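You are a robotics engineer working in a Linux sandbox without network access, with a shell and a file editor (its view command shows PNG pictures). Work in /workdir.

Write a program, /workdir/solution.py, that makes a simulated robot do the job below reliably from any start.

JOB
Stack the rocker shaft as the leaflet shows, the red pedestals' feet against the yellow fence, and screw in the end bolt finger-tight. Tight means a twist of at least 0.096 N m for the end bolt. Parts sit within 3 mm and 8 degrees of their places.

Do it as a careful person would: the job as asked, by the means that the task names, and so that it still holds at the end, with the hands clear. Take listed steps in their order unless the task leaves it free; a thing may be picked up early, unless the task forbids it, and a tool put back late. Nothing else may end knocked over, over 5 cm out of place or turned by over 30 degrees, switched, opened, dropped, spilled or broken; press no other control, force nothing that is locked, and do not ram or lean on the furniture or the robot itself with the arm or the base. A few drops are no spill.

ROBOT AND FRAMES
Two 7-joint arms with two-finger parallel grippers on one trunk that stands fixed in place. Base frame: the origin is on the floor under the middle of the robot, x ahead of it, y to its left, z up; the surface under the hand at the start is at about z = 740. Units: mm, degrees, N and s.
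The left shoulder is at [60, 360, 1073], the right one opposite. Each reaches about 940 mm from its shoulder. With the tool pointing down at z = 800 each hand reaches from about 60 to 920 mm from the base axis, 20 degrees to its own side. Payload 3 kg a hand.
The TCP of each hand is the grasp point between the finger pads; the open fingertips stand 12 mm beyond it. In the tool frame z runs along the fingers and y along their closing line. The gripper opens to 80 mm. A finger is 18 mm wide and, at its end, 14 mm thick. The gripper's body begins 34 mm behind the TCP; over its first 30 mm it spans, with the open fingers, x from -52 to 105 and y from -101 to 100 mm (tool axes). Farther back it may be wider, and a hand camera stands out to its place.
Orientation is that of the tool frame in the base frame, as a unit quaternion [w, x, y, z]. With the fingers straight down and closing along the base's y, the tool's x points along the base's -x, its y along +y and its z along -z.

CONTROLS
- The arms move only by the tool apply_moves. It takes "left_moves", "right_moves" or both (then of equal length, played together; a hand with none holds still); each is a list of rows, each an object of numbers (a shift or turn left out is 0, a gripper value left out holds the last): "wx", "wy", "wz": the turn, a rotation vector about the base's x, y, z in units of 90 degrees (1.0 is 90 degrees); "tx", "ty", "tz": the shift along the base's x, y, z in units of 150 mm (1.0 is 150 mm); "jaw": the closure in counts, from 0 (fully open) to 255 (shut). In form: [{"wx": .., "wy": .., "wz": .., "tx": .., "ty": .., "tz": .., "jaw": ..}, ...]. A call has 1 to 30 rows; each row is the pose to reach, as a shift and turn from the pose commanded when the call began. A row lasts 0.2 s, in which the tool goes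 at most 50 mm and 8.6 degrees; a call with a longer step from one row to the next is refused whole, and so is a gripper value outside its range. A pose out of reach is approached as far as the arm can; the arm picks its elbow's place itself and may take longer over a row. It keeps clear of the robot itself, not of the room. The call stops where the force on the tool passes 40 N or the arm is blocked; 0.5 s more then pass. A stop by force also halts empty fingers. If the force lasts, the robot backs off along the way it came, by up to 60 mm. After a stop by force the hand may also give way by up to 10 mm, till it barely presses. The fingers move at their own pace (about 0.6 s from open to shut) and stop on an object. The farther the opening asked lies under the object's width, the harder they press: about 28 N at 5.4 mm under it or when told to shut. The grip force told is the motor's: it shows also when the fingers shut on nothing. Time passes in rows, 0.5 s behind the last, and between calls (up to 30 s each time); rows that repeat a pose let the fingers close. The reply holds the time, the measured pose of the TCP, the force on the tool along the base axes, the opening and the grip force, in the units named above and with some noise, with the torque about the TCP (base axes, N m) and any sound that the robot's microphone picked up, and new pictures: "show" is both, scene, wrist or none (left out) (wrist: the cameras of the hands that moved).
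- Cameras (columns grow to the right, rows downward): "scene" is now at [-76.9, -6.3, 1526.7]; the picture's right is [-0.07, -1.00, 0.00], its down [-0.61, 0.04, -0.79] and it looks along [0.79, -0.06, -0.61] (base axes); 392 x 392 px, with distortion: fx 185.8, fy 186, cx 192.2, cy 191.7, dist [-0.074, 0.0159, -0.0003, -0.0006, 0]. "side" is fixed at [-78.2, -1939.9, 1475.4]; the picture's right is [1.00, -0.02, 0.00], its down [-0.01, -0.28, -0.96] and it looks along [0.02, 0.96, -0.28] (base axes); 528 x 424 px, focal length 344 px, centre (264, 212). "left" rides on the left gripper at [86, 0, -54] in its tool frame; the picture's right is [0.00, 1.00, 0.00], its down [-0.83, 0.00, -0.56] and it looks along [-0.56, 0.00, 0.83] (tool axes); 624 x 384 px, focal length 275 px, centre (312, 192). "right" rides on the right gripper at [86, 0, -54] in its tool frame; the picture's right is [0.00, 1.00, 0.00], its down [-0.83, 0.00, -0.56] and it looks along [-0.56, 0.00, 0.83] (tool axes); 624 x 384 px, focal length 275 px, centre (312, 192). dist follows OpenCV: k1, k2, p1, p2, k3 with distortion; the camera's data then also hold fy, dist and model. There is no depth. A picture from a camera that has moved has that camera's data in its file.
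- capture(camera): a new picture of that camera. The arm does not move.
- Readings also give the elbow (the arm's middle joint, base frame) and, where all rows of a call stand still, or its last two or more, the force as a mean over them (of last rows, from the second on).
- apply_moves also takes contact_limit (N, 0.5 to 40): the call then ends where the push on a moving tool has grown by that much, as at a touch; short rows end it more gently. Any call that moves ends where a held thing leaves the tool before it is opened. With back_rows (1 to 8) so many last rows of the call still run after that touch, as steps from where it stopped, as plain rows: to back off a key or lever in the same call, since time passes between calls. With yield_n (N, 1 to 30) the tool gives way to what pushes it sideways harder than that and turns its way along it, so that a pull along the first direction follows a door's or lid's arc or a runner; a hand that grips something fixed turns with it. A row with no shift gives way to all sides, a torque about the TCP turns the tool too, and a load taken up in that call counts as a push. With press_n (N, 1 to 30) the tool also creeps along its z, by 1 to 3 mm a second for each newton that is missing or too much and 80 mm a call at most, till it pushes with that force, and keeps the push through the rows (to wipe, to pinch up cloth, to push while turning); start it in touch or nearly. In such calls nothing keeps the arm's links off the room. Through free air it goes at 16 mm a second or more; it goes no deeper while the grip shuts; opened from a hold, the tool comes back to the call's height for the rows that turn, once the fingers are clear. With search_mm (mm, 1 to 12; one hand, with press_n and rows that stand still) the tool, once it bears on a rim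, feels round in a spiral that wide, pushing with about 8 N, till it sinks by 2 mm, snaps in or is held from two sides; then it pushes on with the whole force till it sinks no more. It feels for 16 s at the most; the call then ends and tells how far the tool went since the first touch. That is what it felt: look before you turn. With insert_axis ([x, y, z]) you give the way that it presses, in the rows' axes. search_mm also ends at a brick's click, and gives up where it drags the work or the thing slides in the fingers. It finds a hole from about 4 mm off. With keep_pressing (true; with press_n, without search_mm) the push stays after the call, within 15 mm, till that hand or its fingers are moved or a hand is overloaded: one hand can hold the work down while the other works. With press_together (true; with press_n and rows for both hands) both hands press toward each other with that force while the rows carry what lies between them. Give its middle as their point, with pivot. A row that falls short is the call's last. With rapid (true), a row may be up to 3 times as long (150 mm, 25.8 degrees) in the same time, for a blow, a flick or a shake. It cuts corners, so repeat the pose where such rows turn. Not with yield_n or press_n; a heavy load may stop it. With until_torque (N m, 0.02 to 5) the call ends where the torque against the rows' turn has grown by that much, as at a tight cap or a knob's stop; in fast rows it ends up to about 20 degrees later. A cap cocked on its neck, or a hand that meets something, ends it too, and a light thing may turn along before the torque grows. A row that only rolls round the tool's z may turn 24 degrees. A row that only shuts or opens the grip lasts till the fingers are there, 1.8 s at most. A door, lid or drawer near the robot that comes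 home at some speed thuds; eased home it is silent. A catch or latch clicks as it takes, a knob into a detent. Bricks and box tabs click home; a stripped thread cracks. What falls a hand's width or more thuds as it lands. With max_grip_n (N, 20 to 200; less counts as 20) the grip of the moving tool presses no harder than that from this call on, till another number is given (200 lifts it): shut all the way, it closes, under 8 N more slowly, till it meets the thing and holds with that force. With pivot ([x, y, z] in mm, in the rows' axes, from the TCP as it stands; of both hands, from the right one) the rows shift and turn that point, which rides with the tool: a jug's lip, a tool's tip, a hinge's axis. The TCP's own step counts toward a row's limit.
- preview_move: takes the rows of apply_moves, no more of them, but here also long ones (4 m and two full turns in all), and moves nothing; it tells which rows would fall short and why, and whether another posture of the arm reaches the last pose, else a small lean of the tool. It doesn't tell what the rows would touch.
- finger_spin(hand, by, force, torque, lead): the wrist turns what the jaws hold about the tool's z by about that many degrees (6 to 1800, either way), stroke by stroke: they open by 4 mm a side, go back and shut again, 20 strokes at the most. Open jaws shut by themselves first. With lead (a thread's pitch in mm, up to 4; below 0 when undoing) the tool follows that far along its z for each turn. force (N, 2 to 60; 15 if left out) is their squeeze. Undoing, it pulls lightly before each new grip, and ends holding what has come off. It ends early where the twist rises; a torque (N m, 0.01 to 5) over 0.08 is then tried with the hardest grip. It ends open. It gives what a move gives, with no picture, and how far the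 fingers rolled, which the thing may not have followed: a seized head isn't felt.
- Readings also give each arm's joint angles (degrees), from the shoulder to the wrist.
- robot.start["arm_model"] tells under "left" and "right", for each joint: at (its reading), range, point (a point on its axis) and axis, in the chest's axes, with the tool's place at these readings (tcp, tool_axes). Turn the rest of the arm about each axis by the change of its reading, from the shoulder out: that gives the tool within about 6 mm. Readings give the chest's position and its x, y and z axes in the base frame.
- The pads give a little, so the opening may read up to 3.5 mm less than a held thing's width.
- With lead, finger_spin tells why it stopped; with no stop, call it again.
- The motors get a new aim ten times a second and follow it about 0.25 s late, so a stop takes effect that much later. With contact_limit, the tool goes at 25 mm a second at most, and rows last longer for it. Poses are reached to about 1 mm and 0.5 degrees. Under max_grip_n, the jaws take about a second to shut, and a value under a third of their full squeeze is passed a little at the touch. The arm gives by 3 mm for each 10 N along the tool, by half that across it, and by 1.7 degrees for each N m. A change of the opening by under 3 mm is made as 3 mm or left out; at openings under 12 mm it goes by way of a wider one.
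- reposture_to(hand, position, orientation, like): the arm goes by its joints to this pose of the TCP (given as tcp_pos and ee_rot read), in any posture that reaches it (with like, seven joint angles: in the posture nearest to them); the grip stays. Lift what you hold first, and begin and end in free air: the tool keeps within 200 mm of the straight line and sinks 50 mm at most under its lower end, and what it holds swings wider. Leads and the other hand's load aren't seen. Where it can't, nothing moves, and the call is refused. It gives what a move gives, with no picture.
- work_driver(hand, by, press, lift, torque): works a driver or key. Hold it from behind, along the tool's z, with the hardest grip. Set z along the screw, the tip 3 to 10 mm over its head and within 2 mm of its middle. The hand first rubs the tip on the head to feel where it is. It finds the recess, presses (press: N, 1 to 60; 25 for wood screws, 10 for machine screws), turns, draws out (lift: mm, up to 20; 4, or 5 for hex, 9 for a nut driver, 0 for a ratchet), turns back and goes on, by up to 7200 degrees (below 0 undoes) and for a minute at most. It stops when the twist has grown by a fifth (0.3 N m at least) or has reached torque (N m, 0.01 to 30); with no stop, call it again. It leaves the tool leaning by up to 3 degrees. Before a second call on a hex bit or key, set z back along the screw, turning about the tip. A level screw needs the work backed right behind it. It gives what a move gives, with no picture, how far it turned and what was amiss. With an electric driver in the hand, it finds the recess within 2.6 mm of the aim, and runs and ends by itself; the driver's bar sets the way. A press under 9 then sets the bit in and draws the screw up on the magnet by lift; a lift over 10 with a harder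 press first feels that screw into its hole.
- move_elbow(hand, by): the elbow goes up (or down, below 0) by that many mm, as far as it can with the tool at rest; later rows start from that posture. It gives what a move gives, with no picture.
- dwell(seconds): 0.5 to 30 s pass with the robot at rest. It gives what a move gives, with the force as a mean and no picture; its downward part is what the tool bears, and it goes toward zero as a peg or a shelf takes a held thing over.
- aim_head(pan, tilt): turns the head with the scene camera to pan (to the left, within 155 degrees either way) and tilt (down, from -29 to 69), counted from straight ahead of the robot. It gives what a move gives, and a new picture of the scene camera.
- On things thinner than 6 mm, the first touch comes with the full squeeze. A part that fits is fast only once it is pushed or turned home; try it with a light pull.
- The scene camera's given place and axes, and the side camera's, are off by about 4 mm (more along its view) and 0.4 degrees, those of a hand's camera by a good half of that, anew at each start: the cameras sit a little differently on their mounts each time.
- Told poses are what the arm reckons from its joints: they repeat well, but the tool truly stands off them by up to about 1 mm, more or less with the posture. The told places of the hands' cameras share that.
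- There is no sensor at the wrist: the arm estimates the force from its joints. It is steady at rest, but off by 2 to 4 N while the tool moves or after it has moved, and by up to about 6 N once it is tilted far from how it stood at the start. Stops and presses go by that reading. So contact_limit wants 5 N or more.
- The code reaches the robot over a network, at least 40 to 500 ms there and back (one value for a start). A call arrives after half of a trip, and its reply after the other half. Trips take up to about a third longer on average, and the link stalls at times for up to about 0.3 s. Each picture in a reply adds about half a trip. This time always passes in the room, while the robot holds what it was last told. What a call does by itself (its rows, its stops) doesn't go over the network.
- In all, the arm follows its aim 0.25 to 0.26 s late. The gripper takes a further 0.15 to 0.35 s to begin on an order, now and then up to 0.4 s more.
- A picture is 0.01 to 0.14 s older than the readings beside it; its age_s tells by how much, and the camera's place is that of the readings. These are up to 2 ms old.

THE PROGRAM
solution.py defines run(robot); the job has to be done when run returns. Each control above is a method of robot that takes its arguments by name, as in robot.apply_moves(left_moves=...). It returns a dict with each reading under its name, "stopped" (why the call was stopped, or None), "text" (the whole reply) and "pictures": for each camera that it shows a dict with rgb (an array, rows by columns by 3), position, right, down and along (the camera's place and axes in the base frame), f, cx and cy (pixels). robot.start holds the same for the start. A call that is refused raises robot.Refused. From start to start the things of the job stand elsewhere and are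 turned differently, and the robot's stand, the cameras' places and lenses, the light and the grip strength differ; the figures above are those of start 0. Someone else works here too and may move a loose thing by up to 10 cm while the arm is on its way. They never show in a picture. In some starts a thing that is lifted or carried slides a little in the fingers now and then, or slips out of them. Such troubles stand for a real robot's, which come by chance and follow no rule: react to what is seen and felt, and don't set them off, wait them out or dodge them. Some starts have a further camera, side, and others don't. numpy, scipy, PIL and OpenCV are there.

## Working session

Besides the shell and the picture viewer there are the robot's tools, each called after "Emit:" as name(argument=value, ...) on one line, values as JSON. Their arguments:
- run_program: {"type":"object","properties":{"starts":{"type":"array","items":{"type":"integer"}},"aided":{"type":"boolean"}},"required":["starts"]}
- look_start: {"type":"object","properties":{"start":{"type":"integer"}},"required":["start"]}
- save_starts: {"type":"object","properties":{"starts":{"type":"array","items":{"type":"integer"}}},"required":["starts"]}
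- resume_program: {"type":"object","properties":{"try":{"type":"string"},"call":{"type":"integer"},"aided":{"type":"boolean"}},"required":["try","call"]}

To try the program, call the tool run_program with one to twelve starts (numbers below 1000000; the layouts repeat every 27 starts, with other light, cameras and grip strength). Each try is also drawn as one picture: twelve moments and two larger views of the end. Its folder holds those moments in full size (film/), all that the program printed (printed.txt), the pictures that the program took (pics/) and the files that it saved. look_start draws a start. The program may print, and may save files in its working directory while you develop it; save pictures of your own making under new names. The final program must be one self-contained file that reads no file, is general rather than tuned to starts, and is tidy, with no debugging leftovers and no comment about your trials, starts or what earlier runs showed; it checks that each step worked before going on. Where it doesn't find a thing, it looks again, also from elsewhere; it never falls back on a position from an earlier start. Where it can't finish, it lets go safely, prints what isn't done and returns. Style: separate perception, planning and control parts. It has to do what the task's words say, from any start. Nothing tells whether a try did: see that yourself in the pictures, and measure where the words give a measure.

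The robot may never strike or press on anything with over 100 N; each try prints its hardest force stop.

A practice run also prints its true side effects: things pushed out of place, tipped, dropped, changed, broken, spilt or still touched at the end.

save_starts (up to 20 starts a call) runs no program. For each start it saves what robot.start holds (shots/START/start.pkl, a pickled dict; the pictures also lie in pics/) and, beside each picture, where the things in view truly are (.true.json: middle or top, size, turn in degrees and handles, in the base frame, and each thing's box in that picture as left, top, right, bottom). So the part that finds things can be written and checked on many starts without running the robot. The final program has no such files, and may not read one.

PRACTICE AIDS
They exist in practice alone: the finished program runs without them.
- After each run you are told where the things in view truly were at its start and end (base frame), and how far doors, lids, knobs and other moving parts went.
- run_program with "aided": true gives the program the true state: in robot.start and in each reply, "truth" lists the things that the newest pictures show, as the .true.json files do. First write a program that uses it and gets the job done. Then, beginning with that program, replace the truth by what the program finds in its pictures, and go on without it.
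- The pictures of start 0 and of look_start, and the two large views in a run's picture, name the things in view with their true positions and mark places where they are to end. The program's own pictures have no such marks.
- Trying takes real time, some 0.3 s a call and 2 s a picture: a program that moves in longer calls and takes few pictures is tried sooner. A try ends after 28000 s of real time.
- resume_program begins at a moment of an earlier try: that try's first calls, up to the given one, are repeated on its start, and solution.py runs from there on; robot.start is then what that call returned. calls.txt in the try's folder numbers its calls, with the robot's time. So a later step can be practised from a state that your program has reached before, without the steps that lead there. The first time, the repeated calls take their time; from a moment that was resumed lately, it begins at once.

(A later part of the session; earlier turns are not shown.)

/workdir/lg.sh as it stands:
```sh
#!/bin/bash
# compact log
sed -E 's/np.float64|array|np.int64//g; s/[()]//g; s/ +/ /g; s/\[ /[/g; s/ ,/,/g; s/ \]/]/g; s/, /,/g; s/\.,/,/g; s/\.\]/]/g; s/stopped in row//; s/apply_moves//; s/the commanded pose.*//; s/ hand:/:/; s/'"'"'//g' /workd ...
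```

```bash
cd /workdir; for s in 16 25 14 19 12 17 2 3; do echo "== $s"; ./lg.sh 041_start$s | awk '/TIPPED/{f=1} f||/Trouble|Error/' | grep -vE "^\[[0-9 ]*\] (hand|shaft)#" | sed -E 's/\[[0-9.]+ -?[0-9.]+ 740\] -?[0-9.]+ \{[^}]*\}//' | cut -c1-210 | grep -vE "table#.* 0.0 moved|stop  5" | head -32; done
```

```text
== 16
[29 91] PRINT Trouble: it slipped out of the fingers.
[48 131] TIPPED red pedestal 0 [525. -210. 798. 180. -78. 0]
[50 136] table#6 blue spring 1 s0.67 [570.6,-413.8,740],-2,0.0 moved [-0.4 1.2 0] err [-0.4,0.2,0],-138.0,0
[51 139] table#7 blue spring 2 s0.64 [570.5,-413.8,740],-4,0.0 moved [-0.1 0. 0] err [-0.5,0.2,0],-140.1,0
[60 158] TIPPED blue spring None [450. 30. 798. 180. -78. 0]
[75 192] SURVEY#8 True 20  [end bolt,[558.5,-382,740],0.0,silver rocker,[434.7,116.2,752.5],90]
[75 192] TRUTH [spacer spring,[407.0,33.0,750.0],89.0,90,intake rocker,[442.0,113.0,754.0],-73.0,90,rocker pedestal,[493.0,-209.0,749.0],89.0,180]
[75 192] ACTION 0 blue spring carry,left,silver rocker,[445.2,114.3,755.8,-163.5,24.2,0],room 30,open 80,[495,180,740],0.0 1s
[81 228] table#9 silver rocker 1 s0.44 [433.8,115.4,752.5],19,90 moved [-0.9 -0.7 0] err [-8.8,-3,17.5],2.0,90
[82 232] table#10 silver rocker 2 s0.41 [433.9,115.3,752.5],19,90 moved [0.1 -0.2 -0] err [-8.7,-3.1,17.5],2.4,90
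[82 232] PRINT Trouble: the silver rocker needs another approach.
[84 238] ACTION 0 blue spring carry,left,black rocker,[391.5,124,753.5,-133.5,0,0],room 30,open 38,[495,195,740],0.0 1s
[86 244] table#11 black rocker 1 s0.59 [391.8,123.7,740],121,0.0 moved [0.3 -0.3 -0] err [0.2,-0.6,-0],0.0,0
[87 248] table#12 black rocker 2 s0.62 [391.9,123.9,740],121,0.0 moved [0.1 0.2 -0] err [0.3,-0.4,-0],-0.1,0
[97 265] table#13 black rocker 1 s0.66 [495.4,195.6,740],135,0.0 moved [0.4 0.6 -0] err [0.4,-0.3,-0],-0.5,0
[99 270] ACTION 0 blue spring carry,right,silver rocker,[444.5,113.9,755.8,199.4,24.2,0],room 30,open 80,[570,-285,740],0.0 1s
[103 282] table#14 silver rocker 1 s0.35 [434.1,114.9,752.5],19,90 moved [0.2 -0.4 0] err [-8.5,-3.6,17.5],1.7,90
[104 286] table#15 silver rocker 2 s0.34 [434.2,115,752.5],19,90 moved [0.1 0.1 -0] err [-8.4,-3.4,17.5],1.6,90
[114 308] table#16 silver rocker 1 s0.72 [565.2,-285.1,740],1,0.0 moved [-4.8 -0.1 0] err [0.1,-0.1,0],0.2,0
[119 317] END []
== 25
[22 72] PRINT Trouble: the black rocker isnt where it was.
[41 115] TIPPED red pedestal 90 [510. 165. 798. -180. -78. 0]
[41 115] NOT TIPPED brass banjo
[56 152] SURVEY#6 True 20  [end bolt,[520,-289,740],0.0]
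[56 152] TRUTH []
[56 152] END []
== 14
[32 108] TIPPED silver rocker 0 [510. 165. 798. -180. -78. 0]
[39 124] table#4 red pedestal 1 s0.79 [722.7,-173.2,740],-94,0.0 moved [0.2 -1.2 0] err [1.1,-0.7,0],-0.4,0
[40 128] table#5 red pedestal 2 s0.39 [722.7,-173.2,740],-94,0.0 moved [-0. 0. 0] err [-56.3,11.9,0],-74.3,0
[44 136] PRINT Trouble: the fingers didnt close on it.
[48 164] table#6 blue spring 1 s0.62 [483.3,-186.2,740],6,0.0 moved [-0.2 -0.2 -0] err [0.3,-0.2,-0],-30.3,0
[49 168] table#7 blue spring 2 s0.63 [483.3,-186.1,740],12,0.0 moved [0. 0.1 -0] err [0.3,-0.1,-0],-24.2,0
[61 192] TIPPED blue spring None [495. -165. 798. 180. -78. 0]
[76 228] SURVEY#8 True 20  [end bolt,[517.5,-249,740],0.0,silver rocker,[470.5,169,752.6],90]
[76 228] TRUTH [spacer spring,[464.0,-165.0,751.0],-96.0,90,intake rocker,[477.0,172.0,749.0],85.0,90]
[76 228] ACTION 0 blue spring carry,right,silver rocker,[480.3,171.9,755.8,174,24.2,0],room 30,open 80,[420,-240,740],0.0 1s
[83 263] table#9 silver rocker 1 s0.34 [469.1,168.8,752.6],-6,90 moved [-1.4 -0.2 0] err [-5.3,1.6,26.6],179.4,90
[84 267] table#10 silver rocker 2 s0.35 [469.6,169,752.6],-7,90 moved [0.5 0.2 -0] err [-4.8,1.8,26.6],178.3,90
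[94 290] table#11 silver rocker 1 s0.71 [419.7,-240.6,740],168,0.0 moved [-0.3 -0.6 0] err [1,0.7,0],0.8,0
[98 321] END []
== 19
[32 104] TIPPED black rocker 180 [495. 225. 798. -180. -78. 0]
[39 118] table#4 red pedestal 1 s0.85 [581,-235.8,740],-70,0.0 moved [1. -0.3 0] err [0,0.3,0],-0.8,0
[40 122] table#5 red pedestal 2 s0.85 [581.2,-235.8,740],-69,0.0 moved [0.2 -0. -0] err [0.2,0.2,0],-0.3,0
[49 142] TIPPED red pedestal 270 [405. -165. 798. 180. -78. 0]
[51 148] table#6 copper ring 1 s0.77 [515.9,-87.5,764],1,0.0 moved [-1.4 0.2 -0] err [0.9,-0.5,-0],1.2,0
[52 152] table#7 copper ring 2 s0.78 [515.9,-87.6,764],6,0.0 moved [0.1 -0.1 -0] err [0.9,-0.6,-0],6.0,0
[64 176] TIPPED copper ring None [405. -75. 798. 180. -78. 0]
[79 211] SURVEY#8 True 20  [end bolt,[604.5,-330,740],0.0,red pedestal,[364.2,-95,753],90]
[79 211] TRUTH [exhaust rocker,[481.0,214.0,754.0],-134.0,90,rocker pedestal,[370.0,-85.0,755.0],-67.0,90,copper ring,[407.0,-76.0,752.0],-90.0,90]
[79 211] ACTION 0 blue spring carry,left,red pedestal,[370.8,-81,755.8,-157.5,24.2,0],room 30,open 60,[495,225,740],0.0 1s
[85 236] table#9 red pedestal 1 s0.75 [364.6,-96.7,753],24,90 moved [0.4 -1.7 0] err [2.4,-8.3,21],0.7,90
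[86 240] table#10 red pedestal 2 s0.75 [364.7,-96.6,753],24,90 moved [0.1 0. 0] err [2.5,-8.3,21],0.9,90
[92 255] stop  10 [494.3 234.5 784.3] [1.9 0.1 1.3] 43.9  6 left: the force on the tool changed by as much as was asked; the commanded p
[93 256] PRINT Trouble: the place for it isnt free.
[104 280] table#11 red pedestal 1 s0.81 [440.6,181.6,740],97,0.0 moved [5.6 1.6 0] err [2.5,-16.8,0],-178.9,180
[127 336] SURVEY#12 True 20  [end bolt,[604.5,-329.5,740],0.0,black rocker,[479.1,222.9,752.5],90]
[127 336] TRUTH [exhaust rocker,[480.0,214.0,754.0],-131.0,90,rocker pedestal,[439.0,190.0,749.0],-174.0,180,copper ring,[407.0,-76.0,752.0],-90.0,90]
[127 336] ACTION 0 blue spring carry,left,red pedestal,[438.9,189.9,755.5,-172.5,0,0],room 30,open 56,[570,285,740],0.0 2s
[131 369] table#13 red pedestal 1 s0.78 [439.7,180.2,740],97,0.0 moved [-0.3 -1.3 0] err [1.6,-18.3,0],-178.7,180
[132 373] table#14 red pedestal 2 s0.79 [439.9,180.9,740],96,0.0 moved [0.2 0.7 0] err [1.8,-17.5,0],-179.6,180
[142 393] table#15 red pedestal 1 s0.81 [569.7,284.4,740],91,0.0 moved [-0.3 -0.6 0] err [-0.3,-18.1,0],-179.0,180
[144 398] ACTION 0 blue spring carry,left,black rocker,[483.2,210.7,756.2,-40.5,-41.2,0],room 30,open 80,[495,225,740],0.0 1s
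[146 405] table#16 black rocker 1 s0.49 [478.7,222.4,752.5],-42,90 moved [0.6 0.9 -0] err [-6.3,6.1,17.5],-0.8,90
[147 409] table#17 black rocker 2 s0.45 [478.4,222.8,752.5],-41,90 moved [-0.3 0.5 0] err [-6.5,6.5,17.5],0.0,90
[157 432] table#18 black rocker 1 s0.62 [495.7,225.5,740],-41,0.0 moved [0.7 0.5 -0] err [-0.3,0.3,-0],0.8,0
[162 444] END []
== 12
[32 112] TIPPED silver rocker 180 [435. 165. 798. -180. -78. 0]
[40 136] table#4 red pedestal 1 s0.85 [664.8,-290.4,740],-78,0.0 moved [0.8 -0.9 0] err [0.6,-0.7,0],-0.1,0
[41 139] table#5 red pedestal 2 s0.85 [664.7,-290.3,740],-78,0.0 moved [-0.1 0. 0] err [0.5,-0.6,0],-0.1,0
[54 171] TIPPED red pedestal 0 [510. -255. 798. 180. -78. 0]
[56 176] table#6 blue spring 1 s0.63 [780.2,-83.8,740],4,0.0 moved [2.2 -1.3 -0] err [1.2,-0.8,-0],104.5,0
[57 180] table#7 blue spring 2 s0.63 [779.3,-83.7,740],-6,0.0 moved [-0.9 0.1 0] err [0.3,-0.7,0],93.7,0
[66 200] TIPPED blue spring None [540. -75. 812. 180. -78. 0]
[81 240] SURVEY#8 True 20  [end bolt,[591,-322,740],0.0,blue spring,[487,-69.5,750.4],90]
[81 240] TRUTH [intake rocker,[429.0,142.0,747.0],-140.0,180,spacer spring,[487.0,-78.0,751.0],84.0,90,rocker pedestal,[478.0,-255.0,749.0],91.0,180]
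[81 240] ACTION 0 blue spring carry,right,red pedestal,[477,-254.3,755.5,94.5,0,0],room 30,open 56,[510,-255,740],0.0 23s
[88 286] table#9 red pedestal 1 s0.84 [469.6,-254.6,740],1,0.0 moved [1.1 0.4 0] err [-16.9,0.2,0],-179.8,180
[89 289] table#10 red pedestal 2 s0.83 [469.8,-254.8,740],1,0.0 moved [0.2 -0.2 0] err [-16.7,0,0],180.0,180
[99 310] table#11 red pedestal 1 s0.83 [510.7,-254.4,740],0,0.0 moved [0.7 0.6 0] err [-16.8,0.6,0],-179.8,180
[101 316] ACTION 0 blue spring drag,right,blue spring,[537.4,-89.5,771.8,-91.9,0,0],room 30,open 77,[487,-219.5,750.4],90 2s
[104 330] table#12 blue spring 1 s0.00 None moved None err None
[105 332] table#13 blue spring 2 s0.00 None moved None err None
[111 347] table#14 blue spring 1 s0.00 None moved None err None
[111 347] PRINT Trouble: the blue spring isnt where it was left.
[129 400] SURVEY#15 True 20  [end bolt,[591,-321.5,740],0.0,blue spring,[481.5,-99,750.4],90]
[129 400] TRUTH [intake rocker,[429.0,142.0,747.0],-140.0,180,spacer spring,[486.0,-88.0,750.0],85.0,90,rocker pedestal,[519.0,-255.0,749.0],90.0,180]
[129 400] ACTION 0 blue spring drag,left,blue spring,[537.6,-99.2,771.8,-91.6,0,0],room 30,open 80,[501.5,-39,750.4],90 22s
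[135 441] table#16 blue spring 1 s0.45 [476.8,-88,750.4],359,90 moved [-4.7 11. 0] err [-9.2,0,12.4],-176.5,90
[135 441] PRINT Trouble: the blue spring needs another approach.
[137 448] ACTION 0 blue spring carry,right,blue spring,[489.2,-88.3,755.9,178.5,24.2,0],room 30,open 34,[420,-270,740],0.0 2s
[144 466] table#17 blue spring 1 s0.61 [476,-88.1,750.4],357,90 moved [-0.8 -0.1 0] err [-10,-0.1,12.4],-178.3,90
[145 470] table#18 blue spring 2 s0.64 [475.9,-88,750.4],356,90 moved [-0.1 0.1 0] err [-10.1,-0,12.4],-179.0,90
[155 494] table#19 blue spring 1 s0.81 [420.5,-265.8,740],-86,0.0 moved [0.5 4.2 -0] err [0.5,0.2,-0],-164.0,180
[160 504] END []
== 17
[33 108] TIPPED black rocker 0 [480. 195. 798. -180. -78. 0]
[40 127] table#4 red pedestal 1 s0.85 [774.6,-193,740],-76,0.0 moved [-0.4 -0.5 0] err [-1.7,-0.3,0],1.6,0
[41 130] table#5 red pedestal 2 s0.84 [774.3,-193.1,740],-77,0.0 moved [-0.3 -0.1 -0] err [-2,-0.4,-0],1.1,0
[51 154] TIPPED red pedestal 90 [495. -165. 798. 180. -78. 0]
[58 170] table#6 brass banjo 1 s0.77 [522.1,-257.6,740],42,0.0 moved [0.1 -0.6 -0] err [-0.6,-0.5,-0],1.3,0
[59 173] table#7 brass banjo 2 s0.76 [522.2,-257.5,740],42,0.0 moved [0.1 0.1 -0] err [-0.5,-0.4,-0],0.8,0
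[71 197] TIPPED brass banjo 180 [570. 240. 798. -180. -78. 0]
[86 233] SURVEY#8 False 20  [end bolt,[592,-423.5,740],0.0]
[101 292] SURVEY#9 True 20  [end bolt,[591,-423.5,740],0.0,black rocker,[453.1,196.5,752.5],90]
[101 292] TRUTH [exhaust rocker,[442.0,205.0,749.0],122.0,90,rocker pedestal,[447.0,-229.0,749.0],-54.0,180]
[101 292] ACTION 0 blue spring carry,right,black rocker,[442.5,195.4,755.8,33,24.2,0],room 30,open 80,[495,-135,740],0.0 0s
[108 332] table#10 black rocker 1 s0.44 [437.1,196.4,752.6],33,90 moved [-16. -0.1 0.1] err [-5.7,-3.2,26.6],-178.8,90
[108 332] PRINT Trouble: the black rocker needs another approach.
[110 341] ACTION 0 blue spring carry,left,black rocker,[442.9,204.8,755.8,-146.8,24.2,0],room 30,open 80,[480,195,740],0.0 1s
[117 357] table#11 black rocker 1 s0.48 [438.3,197.3,752.6],33,90 moved [1.2 0.9 -0] err [-4.5,-2.3,26.6],-178.9,90
[118 361] table#12 black rocker 2 s0.49 [438.5,197.4,752.6],32,90 moved [0.2 0.1 -0] err [-4.3,-2.1,26.6],179.9,90
[128 383] table#13 black rocker 1 s0.68 [481.5,194,740],-152,0.0 moved [1.5 -1. -0] err [0.1,0.5,-0],0.0,0
[133 392] END []
== 2
[33 108] TIPPED silver rocker 0 [510. 165. 798. -180. -78. 0]
[40 123] table#4 red pedestal 1 s0.84 [715.6,-180.3,740],-69,0.0 moved [0.1 -1.3 0] err [-0.4,-1.3,0],-0.1,0
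[41 126] table#5 red pedestal 2 s0.84 [716.1,-180.1,740],-69,0.0 moved [0.5 0.2 0] err [0.1,-1,0],-0.2,0
[50 147] TIPPED red pedestal 180 [570. -195. 798. 180. -78. 0]
[52 152] table#6 blue spring 1 s0.61 [698,-319.6,740],1,0.0 moved [1. -1.1 0] err [-0,-0.6,0],143.1,0
[53 156] table#7 blue spring 2 s0.59 [698.2,-319.8,740],-1,0.0 moved [0.2 -0.2 -0] err [0.2,-0.8,-0],140.5,0
[62 176] TIPPED blue spring None [405. -90. 798. 180. -78. 0]
[77 212] SURVEY#8 True 20  [end bolt,[609.5,-310.5,740],0.0,red pedestal,[558.5,-168.5,753],90,silver rocker,[485,168.5,752.5],90]
[77 212] TRUTH [spacer spring,[362.0,-91.0,750.0],-90.0,90,intake rocker,[477.0,175.0,749.0],98.0,90,rocker pedestal,[568.0,-159.0,755.0],-89.0,90]
[77 212] ACTION 0 blue spring carry,right,red pedestal,[570,-158.1,755.8,180,24.2,0],room 30,open 60,[570,-195,740],0.0 1s
[84 250] table#9 red pedestal 1 s0.78 [558.6,-168.3,753],1,90 moved [0.1 0.2 0] err [-0.9,-9.2,21],-0.5,90
[85 254] table#10 red pedestal 2 s0.78 [558.6,-167.6,753],-1,90 moved [0. 0.7 -0] err [-0.9,-8.5,21],-1.8,90
[96 282] table#11 red pedestal 1 s0.84 [568.6,-189.3,740],-181,0.0 moved [-1.4 5.7 0] err [16.1,0.4,0],-179.5,180
[99 293] ACTION 0 blue spring carry,right,silver rocker,[475.1,172.3,755.8,6,24.2,0],room 30,open 80,[525,-300,740],0.0 1s
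[101 302] table#12 silver rocker 1 s0.37 [470.6,169.7,752.6],8,90 moved [-14.4 1.2 0.1] err [-4.9,0,26.6],-179.8,90
[101 302] PRINT Trouble: the silver rocker needs another approach.
[103 312] ACTION 0 blue spring carry,left,silver rocker,[479.4,174.9,755.8,-171.8,24.2,0],room 30,open 80,[510,165,740],0.0 0s
[110 326] table#13 silver rocker 1 s0.36 [470.9,170.7,752.6],7,90 moved [0.3 0.9 0] err [-4.6,0.9,26.6],179.5,90
[111 330] table#14 silver rocker 2 s0.37 [471,170.8,752.6],7,90 moved [0.2 0.1 -0] err [-4.5,1,26.6],178.9,90
[121 352] table#15 silver rocker 1 s0.73 [510.7,163.6,740],168,0.0 moved [0.7 -1.4 0] err [1.9,0.9,0],0.6,0
[126 360] END []
== 3
[23 79] PRINT Trouble: the black rocker isnt where it was.
[44 134] TIPPED red pedestal 270 [420. -210. 798. 180. -78. 0]
[51 151] table#6 copper ring 1 s0.79 [481.2,-65.3,764],-4,0.0 moved [-2.4 -1.2 -0] err [0.2,-0.3,-0],-16.1,0
[52 155] table#7 copper ring 2 s0.81 [481.1,-65.2,764],-4,0.0 moved [-0.1 0.1 -0] err [0.1,-0.2,-0],-16.2,0
[61 174] TIPPED copper ring None [465. 180. 798. -180. -78. 0]
[76 207] SURVEY#8 True 20  [end bolt,[537,-257,740],0.0]
[76 207] TRUTH [rocker pedestal,[389.0,-191.0,749.0],-62.0,180,copper ring,[468.0,181.0,752.0],-90.0,90]
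[76 207] END []
```

```bash
cd /workdir; ls; wc -l src/*; cat build.sh
```

```text
__pycache__
ba.py
build.sh
c1.py
c1x.py
dbg.py
dev.py
e1.py
e10.py
e11.py
e12.py
e13.py
e2.py
e3.py
e4.py
e5.py
e6.py
e7.py
e8.py
e9.py
e_.py
ed.py
fingfit.py
kin.py
lg.sh
mk.sh
o1.txt
o2.txt
o24.txt
p1.py
p2.py
p3.py
p4.py
p5.py
pics
rp.py
runs
shots
sol.py
sol_032.py
solution.py
src
src_bak030
src_bak032
src_bak034
src_bak040
start0
t1.py
t10.py
t11.py
t12.py
t13.py
t14.py
t15.py
t16.py
t17.py
t18.py
t19.py
t2.py
t20.py
t21.py
t22.py
t23.py
t24.py
t25.py
t26.py
t27.py
t28.py
t29.py
t3.py
t30.py
t31.py
t32.py
t33.py
t34.py
t35.py
t36.py
t37.py
t38.py
t39.py
t4.py
t40.py
t41.py
t42.py
t43.py
t44.py
t45.py
t46.py
t47.py
t48.py
t49.py
t5.py
t50.py
t51.py
t52.py
t53.py
t54.py
t55.py
t56.py
t57.py
t58.py
t59.py
t6.py
t60.py
t61.py
t62.py
t63.py
t7.py
t8.py
t9.py
util.py
v
x1.py
x2.py
x_24.py
x_body.py
x_bolt.py
x_fall.py
x_first.py
x_spr.py
x_sq.py
xh.py
xlib.py
ylib.py
   120 src/a_base.py
   152 src/b_parts.py
   211 src/c_view.py
    86 src/d_fit.py
   280 src/e_find.py
    68 src/e_look.py
   162 src/f_reach.py
   536 src/g_plan.py
    96 src/h_arm.py
   517 src/i_task.py
  2228 total
#!/bin/bash
cd /workdir; cat src/*.py "$@" > solution.py; cat src/*.py > sol.py
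```

```bash
cd /workdir; cat src/a_base.py src/b_parts.py src/c_view.py
```

```text
"""Stack a rocker shaft as its leaflet shows and screw in the end bolt.

Each part is found with the hand cameras, picked up and threaded onto the top of the shaft.  The hand
then swings round the part, which the shaft keeps level, until it reaches in from the front, and so
can take the part all the way down to its seat.

Units are mm, degrees and N.  A hand pose is [x, y, z, yaw, pitch, roll]: with no angle the fingers
point down and the camera is on the robot's side; a negative pitch swings the camera upward, and a
roll lifts one finger above the other.
"""
from collections import Counter
from contextlib import suppress
from copy import copy
from dataclasses import dataclass, replace
from functools import cached_property, partial
from itertools import chain, islice, product

import cv2
import numpy as np
from scipy.optimize import least_squares, minimize
from scipy.spatial import ConvexHull, cKDTree
from scipy.spatial.transform import Rotation

# ======================================================================================================
# Geometry
# ======================================================================================================

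HANDS = ("left", "right")
UP = np.array([0.0, 0.0, 1.0])


def rot_x(angle):
    c, s = np.cos(np.radians(angle)), np.sin(np.radians(angle))
    return np.array([[1, 0, 0], [0, c, -s], [0, s, c]])


def rot_y(angle):
    c, s = np.cos(np.radians(angle)), np.sin(np.radians(angle))
    return np.array([[c, 0, s], [0, 1, 0], [-s, 0, c]])


def rot_z(angle):
    c, s = np.cos(np.radians(angle)), np.sin(np.radians(angle))
    return np.array([[c, -s, 0], [s, c, 0], [0, 0, 1]])


def wrap(angle):
    return (angle + 180) % 360 - 180


def tool_axes(yaw, pitch, roll):
    return rot_z(yaw) @ rot_x(roll) @ rot_y(180 - pitch)


def hand_pose(point, angles, at=(0, 0, 0)):
    """The hand pose that puts the tool-frame point `at` on `point`."""
    return np.r_[np.asarray(point, float) - tool_axes(*angles) @ np.asarray(at, float), angles]


def tool_point(pose, at):
    return pose[:3] + np.asarray(at, float) @ tool_axes(*pose[3:]).T


def unit(vector):
    return np.asarray(vector, float) / np.linalg.norm(vector)


def at_height(pose, z):
    return np.r_[pose[:2], z, pose[3:]]


def moved(pose, shift):
    return np.r_[pose[:3] + shift, pose[3:]]


def between(start, end, step, turn, about=(0, 0, 0)):
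    """Poses from `start` (left out) to `end`, the tool-frame point `about` going in a straight line."""
    a, b = tool_point(start, about), tool_point(end, about)
    angles = end[3:] - start[3:]
    count = int(np.ceil(max(np.linalg.norm(b - a) / step, np.abs(angles).sum() / turn, 1)))
    return [hand_pose(a + (b - a) * k, start[3:] + angles * k, about) for k in np.arange(1, count + 1) / count]


def circle(radius, count=24):
    """A regular polygon whose sides touch the circle."""
    angles = np.arange(count) * 2 * np.pi / count
    return radius / np.cos(np.pi / count) * np.c_[np.cos(angles), np.sin(angles)]


def rectangle(x0, x1, y0, y1):
    return np.array([[x0, y0], [x1, y0], [x1, y1], [x0, y1]], float)


def prism(outline, bottom, top):
    return np.vstack([np.c_[outline, np.full(len(outline), z)] for z in (bottom, top)])


def grid(*axes):
    return np.stack(np.meshgrid(*axes, indexing="ij"), -1).reshape(-1, len(axes)).astype(float)


def span(reach, step):
    return np.arange(-reach, reach + step / 2, step)


def along_outline(outline, z, spacing, closed=True):
    """Points on a level outline, with their tangents."""
    corners = np.c_[np.asarray(outline, float), np.full(len(outline), z)]
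    points, tangents = [], []
    for a, b in zip(corners, np.roll(corners, -1, 0) if closed else corners[1:]):
        length = np.linalg.norm(b - a)
        count = max(1, round(length / spacing))
        points.append(a + (np.arange(count)[:, None] + 0.5) / count * (b - a))
        tangents.append(np.tile((b - a) / length, (count, 1)))
    return np.vstack(points), np.vstack(tangents)


def joined(*pieces):
    return tuple(np.concatenate(column) for column in zip(*pieces))


# ======================================================================================================
# The parts, the stand and the leaflet's order
# ======================================================================================================

TABLE = 740.0
BORE_RADIUS = 7.1


@dataclass(frozen=True, eq=False)
class Kind:
    """A kind of thing.  Its frame has the origin under the bore and is turned as it sits in the stack."""
    name: str
    colour: str
    height: float
    slabs: tuple        # level prisms: outline (anticlockwise), bottom, top
    rods: tuple = ()    # level cylinders: one end, the other, radius
    bore: float = BORE_RADIUS
    round: bool = False
    falls: tuple = ()   # the other ways in which it can lie: tilt, spin
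    sure: float = 0.42  # from this score on, a match of its edges leaves no doubt

    @cached_property
    def hulls(self):
        return [ConvexHull(outline).equations for outline, _, _ in self.slabs]

    @cached_property
    def corners(self):
        rods = [np.add(end, radius * way) for *ends, radius in self.rods for end in ends for way in np.r_[np.eye(3), -np.eye(3)]
                if abs(way @ np.subtract(*ends)) < 1e-6]
        return np.vstack([prism(*slab) for slab in self.slabs] + rods + [[0, 0, 0], [0, 0, self.height]])

    @cached_property
    def cloud(self):
        """Points all over its surface."""
        pieces = [self.corners]
        for hull, (outline, bottom, top) in zip(self.hulls, self.slabs):
            heights = np.linspace(bottom, top, 2 + int((top - bottom) / 12))
            inner = grid(*(np.arange(low, high, 8) for low, high in zip(outline.min(0), outline.max(0))))
            inner = inner[(inner @ hull[:, :2].T + hull[:, 2]).max(1) < 0]
            pieces += [along_outline(outline, z, 4)[0] for z in heights] + [prism(inner, bottom, top)]
        return np.vstack(pieces)

    @cached_property
    def rims(self):
        return [along_outline(outline, top, 2.5) for outline, _, top in self.slabs]


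def disc(name, colour, radius, height, chamfer):
    return Kind(name, colour, height, ((circle(radius), chamfer, height - chamfer),), round=True)


ROCKER_TAIL = np.array([[-8.8, -9], [-2.2, -35.8], [3.9, -38.9], [8.6, -33.9], [6.2, -27.6], [9, -9]])
ROCKER_ARM = np.array([[8.7, 9], [5.2, 20], [-5.2, 20], [-8.7, 9]])
ROCKER_RODS = (((-5.5, 24, 7), (5.5, 24, 7), 4.4), ((6, 24, 7), (14, 24, 7), 2), ((-16, 24, 7), (-11, 24, 7), 2),
               ((-10.5, 24, 7), (-6, 24, 7), 4.8))
HEXAGON = circle(1, 6)[::-1, ::-1]
PEDESTAL_NOSE = 13 * np.array([[np.cos(angle), np.sin(angle)] for angle in np.radians(np.linspace(104, 256, 11))])

BLACK_ROCKER = Kind("black rocker", "any", 14, ((circle(12.45), 0.8, 13.2), (ROCKER_TAIL, 2.2, 11.8), (ROCKER_ARM, 2.7, 11.3)),
                    ROCKER_RODS, bore=6.8, falls=((180, 180), (90, 163), (90, 5)))
SILVER_ROCKER = replace(BLACK_ROCKER, name="silver rocker")
PEDESTAL = Kind("red pedestal", "red", 18, ((np.r_[PEDESTAL_NOSE, [[23, -19], [30, -19], [30, 19], [23, 19]]], 0, 18),),
                falls=((90, 0), (90, 103.8)), sure=0.62)
BANJO = Kind("brass banjo", "brass", 10, ((circle(13.45), 0.7, 9.3),),
             (((-19, 0, 5), (-14, 0, 5), 4.4), ((-28.5, 0, 5), (-20, 0, 5), 2.8)))
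SPRING = replace(disc("blue spring", "blue", 10.3, 20, 1.2), bore=7.4, falls=((90, 0),))
RING = disc("copper ring", "copper", 11.5, 5, 0.7)
WASHER = disc("black washer", "grey", 14, 4, 0.5)
BOLT = Kind("end bolt", "grey", 22, ((circle(11.8), 9.8, 12.2), (HEXAGON * 8.3, 12.2, 20.6), (HEXAGON * 7.2, 21.85, 21.9)),
            (((0, 0, 3), (0, 0, 9.5), 3.8), ((0, 0, 0), (0, 0, 2.5), 2.3)), bore=0, falls=((109, 0), (102, 30), (44, 0), (44, 20), (44, 40), (180, 0)), sure=0.39)
RACK = Kind("rack", "wood", 12, ((rectangle(-24, 24, -98, 98), 0, 12),), bore=0)
RACK_TOP = 14.0
PEGS = np.array([[0, y, 24.0] for y in (-75, -25, 25, 75)])  # where the rack carries a part

HALF_STACK = (BLACK_ROCKER, PEDESTAL, SILVER_ROCKER, SPRING, SILVER_ROCKER, PEDESTAL, BLACK_ROCKER)
STACK = (*HALF_STACK, RING, BANJO, RING, *HALF_STACK, WASHER)

# The stand, about the shaft's axis with x toward the fence; heights are above the table.
SHAFT_RADIUS, SHAFT_TOP, COLLAR_TOP, FENCE_TOP, PLATE_TOP = 7.0, 282.0, 34.0, 270.0, 8.0
PLATE = rectangle(-59, 59, -59, 59)
FENCE = rectangle(30.5, 41, -20, 20)
LEAFLET_HEIGHT, LEAFLET_LEAN = 275.0, 0.56  # it leans back by this much for each mm up
SHAFT_END = Kind("shaft", "grey", 0, ((circle(SHAFT_RADIUS), -1.3, -1.2),), (((0, 0, -30), (0, 0, -2), SHAFT_RADIUS),), bore=4.0)
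STAND = Kind("stand", "grey", FENCE_TOP, ((PLATE, 0, PLATE_TOP), (FENCE, PLATE_TOP, FENCE_TOP - 1)), bore=0)
# All that the hand must keep clear of on the stand and on the rack.
STAND_BULK = Kind("stand", "grey", SHAFT_TOP, (
    (1.025 * PLATE, 0, 10.5), (FENCE, 0, FENCE_TOP), (circle(SHAFT_RADIUS, 8), 0, SHAFT_TOP), (rectangle(-28, 30, -27, 27), 0, 29),
    (rectangle(41, 57, -4, 4), 0, 70), *((circle(6, 6) + corner, 0, 15) for corner in 0.83 * PLATE)))
RACK_BULK = Kind("rack", "wood", RACK_TOP, ((RACK.slabs[0][0], 0, RACK_TOP), *((circle(8, 8) + peg[:2], 0, 28) for peg in PEGS)))


@dataclass(eq=False)
class Thing:
    kind: Kind
    place: np.ndarray
    yaw: float = 0.0
    tilt: float = 0.0
    spin: float = 0.0

    @property
    def axes(self):
        return rot_z(self.yaw) @ rot_y(self.tilt) @ rot_z(self.spin)

    @property
    def middle(self):
        return self.world(self.kind.height / 2 * UP)

    @property
    def floor(self):
        return round(self.world(self.kind.corners)[:, 2].min())

    @property
    def spot(self):
        return np.r_[self.middle[:2], self.floor]

    @property
    def upright(self):
        return abs(self.tilt) < 25

    @property
    def leaning(self):
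        """Whether it is the bolt, resting on its tip and its flange."""
        return self.kind is BOLT and 25 < self.tilt < 70

    @property
    def on_its_head(self):
        return self.kind is BOLT and self.tilt > 170

    def world(self, points):
        return np.asarray(points, float) @ self.axes.T + self.place


def resting(kind, spot, yaw, tilt=0.0, spin=0.0):
    """A thing that lies with its middle over this spot."""
    thing = Thing(kind, np.zeros(3), yaw, tilt, spin) if tilt else Thing(kind, np.zeros(3), wrap(yaw + spin))
    return replace(thing, place=spot - np.r_[thing.middle[:2], thing.world(kind.corners)[:, 2].min()])


@dataclass
class Scene:
    """What is known of the table."""
    stand: Thing
    shaft_ends: dict             # where each hand finds the middle of the shaft's end
    stack: list                  # what sits on the shaft
    things: list = None          # what lies about
    leaflets: np.ndarray = None  # points along their feet
    spots: np.ndarray = None     # places on the table top, well away from its edges

    @property
    def seat(self):
        return TABLE + COLLAR_TOP + sum(thing.kind.height for thing in self.stack)

# ======================================================================================================
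# Perception: pictures and the fitting of edges
# ======================================================================================================

CAMERA_TILT = 34.2
CAMERA_PLACE = np.array([85.3, 0.0, -53.8])
CAMERA_AXES = rot_y(-CAMERA_TILT) @ rot_z(90)

# Corners of a finger in the tool frame, y counted outward from the face of its pad.
FINGER_CORNERS = np.array([[8.39, 9.35, 10.61], [8.5, 9.41, -4.97], [8.8, 8.04, -5.01], [-8.5, 7.86, -5.1],
                           [-8.78, 0.13, -4.64], [6.98, -0.18, 11.52], [8.44, 14.38, 10.54],
                           [8.38, 14.48, -2.82], [9.98, 25.52, -21.84]])
FINGER_EDGES = ((0, 1), (2, 3), (3, 4), (5, 0), (7, 6), (8, 7))
# Boxes that hold one finger, as (x, y, z) ranges in the same measure.
FINGER_BOXES = (((-9, 9), (0, 14.5), (-5, 12)), ((-10, 10), (7.5, 21), (-14, -3)), ((-11, 11), (7.5, 26.5), (-34, -14)))


def ramp(value, low, high):
    return np.clip((value - low) / (high - low), 0, 1)


class View:
    """A picture of a hand camera, with the place of its hand and the colour classes of its pixels."""

    def __init__(self, reply, hand, mount_error):
        picture = reply["pictures"][hand]
        told = np.stack([picture["right"], picture["down"], picture["along"]], 1)
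        self.axes = Rotation.from_matrix(told @ CAMERA_AXES.T).as_matrix()
        self.tcp = np.array(reply[hand + "_tcp_pos"], float)
        self.opening = reply[hand + "_grip_width"]
        self.focal = picture["f"]
        self.centre = np.array([picture["cx"], picture["cy"]]) - 0.5
        self.mount_error = mount_error
        self.rgb = np.asarray(picture["rgb"], np.float32)
        self.size = np.array(self.rgb.shape[1::-1])
        red, green, blue = np.log(cv2.GaussianBlur(self.rgb, (0, 0), 0.8) + 6).transpose(2, 0, 1)
        purple, warm = (red + blue) / 2 - green, (red - blue) / 2
        table = (purple < -0.08) & (np.abs(warm + 0.04) < 0.2)
        table |= not table.any()
        self.purple, self.warm = purple - np.median(purple[table]), warm - np.median(warm[table])
        self.light = green - np.median(green[table])

    def colour(self, name):
        """How far each pixel, from 0 to 1, has this colour; measured against the green of the table."""
        purple, warm = self.purple, self.warm
        if name == "red":
            return ramp(purple, 0.18, 0.32)
        if name == "blue":
            return ramp(warm, -0.12, -0.3)
        if name == "yellow":
            return ramp(warm, 0.16, 0.32) * ramp(purple, 0.1, 0.03)
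        if name == "brass":
            return ramp(warm, 0.14, 0.28) * ramp(purple, 0.26, 0.18)
        if name == "copper":
            return ramp(warm, 0.16, 0.28) * ramp(purple, 0.05, 0.12) * ramp(purple, 0.31, 0.24)
        if name == "wood":
            return ramp(warm, 0.16, 0.28) * ramp(purple, 0.0, 0.06) * ramp(purple, 0.35, 0.25)
        if name == "grey":
            return ramp(purple, 0.04, 0.1) * ramp(np.abs(warm - 0.04), 0.26, 0.16)
        return np.maximum(ramp(purple, 0.04, 0.1), ramp(np.abs(warm), 0.14, 0.28))

    @cached_property
    def clear(self):
        """The pixels that no finger covers."""
        return self.finger_mask() == 0

    @cached_property
    def contrast(self):
        """Channels in which a step tells an edge: lightness, and with more weight the hue."""
        return np.dstack([self.light, 2.5 * self.purple, 1.5 * self.warm]).astype(np.float32)

    @cached_property
    def grain(self):
        """For each pixel the direction across its edge, as cosine and sine of twice the angle; 0 if it is plain."""
        smooth = cv2.GaussianBlur(self.contrast, (0, 0), 0.7)
        across, down = (cv2.Sobel(smooth, -1, *order) / 8 for order in ((1, 0), (0, 1)))
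        parts = (across * across - down * down).sum(2), (2 * across * down).sum(2)
        strength = np.hypot(*parts)
        return [part * self.clear / (strength + 0.04 * np.sqrt(strength) + 0.001) for part in parts]

    def as_from(self, pose):
        """This picture as if the hand had taken it at another pose, which is all one to what it holds."""
        view = copy(self)
        view.tcp, view.axes = pose[:3], tool_axes(*pose[3:])
        return view

    @property
    def eye(self):
        return self.tcp + self.axes @ (CAMERA_PLACE + CAMERA_AXES @ self.mount_error[:3])

    def project_tool(self, points, error=None):
        error = self.mount_error if error is None else error
        axes = CAMERA_AXES @ Rotation.from_rotvec(error[3:], degrees=True).as_matrix()
        local = (points - CAMERA_PLACE - CAMERA_AXES @ error[:3]) @ axes
        return self.centre + self.focal * local[..., :2] / np.maximum(local[..., 2:], 1)

    def project(self, points):
        return self.project_tool((points - self.tcp) @ self.axes)

    def blank(self):
        return np.zeros(self.rgb.shape[:2], np.uint8)

    def fill(self, mask, pixels, value=1):
        hull = cv2.convexHull(np.round(np.clip(pixels, -3000, 3000) * 8).astype(np.int32))
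        cv2.fillConvexPoly(mask, hull, value, shift=3)

    def finger_mask(self, grow=1.0):
        mask = self.blank()
        for side, box in product((-1, 1), FINGER_BOXES):
            corners = grid(*(np.array(box) + [-grow, grow])) + [0, self.opening / 2, 0]
            self.fill(mask, self.project_tool(corners * [1, side, 1]))
        return mask

    def lookup(self, image, pixels):
        """The image's values at these pixels; zero outside it."""
        cols, rows = np.moveaxis(np.round(pixels).astype(int), -1, 0)
        inside = (cols >= 0) & (cols < self.size[0]) & (rows >= 0) & (rows < self.size[1])
        return image[rows * inside, cols * inside] * inside


def normals_of(pixels, ahead):
    tangent = ahead - pixels
    tangent /= np.linalg.norm(tangent, axis=-1, keepdims=True) + 1e-9
    return np.stack([-tangent[..., 1], tangent[..., 0]], -1)


def find_edges(image, pixels, normals, reach):
    """The offset along each normal of the strongest step near it, and the height of that step.

    In an image of one channel only steps that rise along the normal count."""
    offsets = span(reach + 1, 0.25)
    sideways = normals[:, ::-1] * [1, -1]
    spots = pixels[:, None] + offsets[:, None] * normals[:, None]
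    profile = np.mean([cv2.remap(image, (spots + k * sideways[:, None]).astype(np.float32), None, cv2.INTER_CUBIC,
                                 borderMode=cv2.BORDER_REPLICATE) for k in (-1, 0, 1)], 0)
    steps = profile[:, 8:] - profile[:, :-8]
    steps = np.linalg.norm(steps, axis=2) if steps.ndim == 3 else steps
    offsets = offsets[4:-4]
    best = np.argmax(steps * (1 - 0.4 * (offsets / reach) ** 2), 1)
    rows = np.arange(len(pixels))
    for _ in range(3):
        best = np.clip(best, 1, len(offsets) - 2)
        best += np.argmax([steps[rows, best + k] for k in (-1, 0, 1)], 0) - 1
    peak = (best > 0) & (best < len(offsets) - 1)
    best = np.clip(best, 1, len(offsets) - 2)
    before, top, after = (steps[rows, best + k] for k in (-1, 0, 1))
    fine = np.clip(0.5 * (before - after) / np.minimum(before - 2 * top + after, -1e-6), -1, 1)
    return offsets[best] + 0.25 * fine, top * peak


def fit_edges(images, model, guess, spread, reaches, least_step, noise=0.3, usable=None):
    """Fit the parameters of `model`, which gives for each image its edge pixels and pixels just ahead of them.

    `spread` tells how far each parameter may stray from the guess."""
    guess = np.array(guess, float)
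    params = guess
    for reach in reaches:
        found = []
        for k, (image, (pixels, ahead)) in enumerate(zip(images, model(params))):
            normals = normals_of(pixels, ahead)
            offset, height = find_edges(image, pixels, normals, reach)
            seen = np.all((pixels > 2) & (pixels < np.array(image.shape[1::-1]) - 3), 1)
            if usable is not None:
                seen &= usable(k, pixels)
            found.append((pixels + offset[:, None] * normals, normals, seen & (height > least_step)))

        def misses(x):
            return np.concatenate([((pixels - spots) * normals).sum(1)[good]
                                   for (pixels, _), (spots, normals, good) in zip(model(x), found)])

        def residuals(x):
            miss = misses(x) / (noise * max(1, reach / 2))
            return np.r_[np.sign(miss) * np.sqrt(2 * np.log1p(miss * miss / 2)), (x - guess) / spread]

        params = least_squares(residuals, params, x_scale=spread, max_nfev=12).x
    return params


def finger_edges(opening):
    """Points on the edges of both fingers and points just ahead, the brighter side to their right."""
    shares = np.linspace(0.15, 0.85, 8)[:, None]
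    points, ahead = [], []
    for side, (a, b) in product((-1, 1), FINGER_EDGES):
        a, b = ((FINGER_CORNERS[k] + [0, opening / 2, 0]) * [1, side, 1] for k in (a, b))
        points.append(a + shares * (b - a))
        ahead.append(points[-1] - side * 0.01 * (b - a))
    return np.vstack(points), np.vstack(ahead)


def calibrate_mount(views):
    """How a camera truly sits on its hand (shift and turn in its own axes), from where it sees the fingers."""
    images = [np.ascontiguousarray(view.rgb[..., 1]) for view in views]
    edges = [finger_edges(view.opening) for view in views]

    def model(error):
        return [tuple(view.project_tool(p, error) for p in pair) for view, pair in zip(views, edges)]

    slopes = [[cv2.Sobel(cv2.GaussianBlur(image, (0, 0), 1.5), -1, *order) for order in ((1, 0), (0, 1))]
              for image in images]
    shifts = grid(span(24, 1), span(24, 1))
    trials = []
    for depth in span(14, 1):
        score = 0
        for view, (across, down), (pixels, ahead) in zip(views, slopes, model(np.array([0, 0, depth, 0, 0, 0]))):
            normals, spots = normals_of(pixels, ahead), pixels + shifts[:, None]
            rise = view.lookup(across, spots) * normals[:, 0] + view.lookup(down, spots) * normals[:, 1]
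            score = score + np.tanh(rise / 80).sum(1)
        trials.append((score.max(), *(-shifts[score.argmax()] * (90 - depth) / views[0].focal), depth, 0, 0, 0))
    return fit_edges(images, model, max(trials)[1:], np.array([3, 3, 6, 0.1, 0.1, 0.1]), (3, 3, 1.5, 1.5), 8, 0.15)
```

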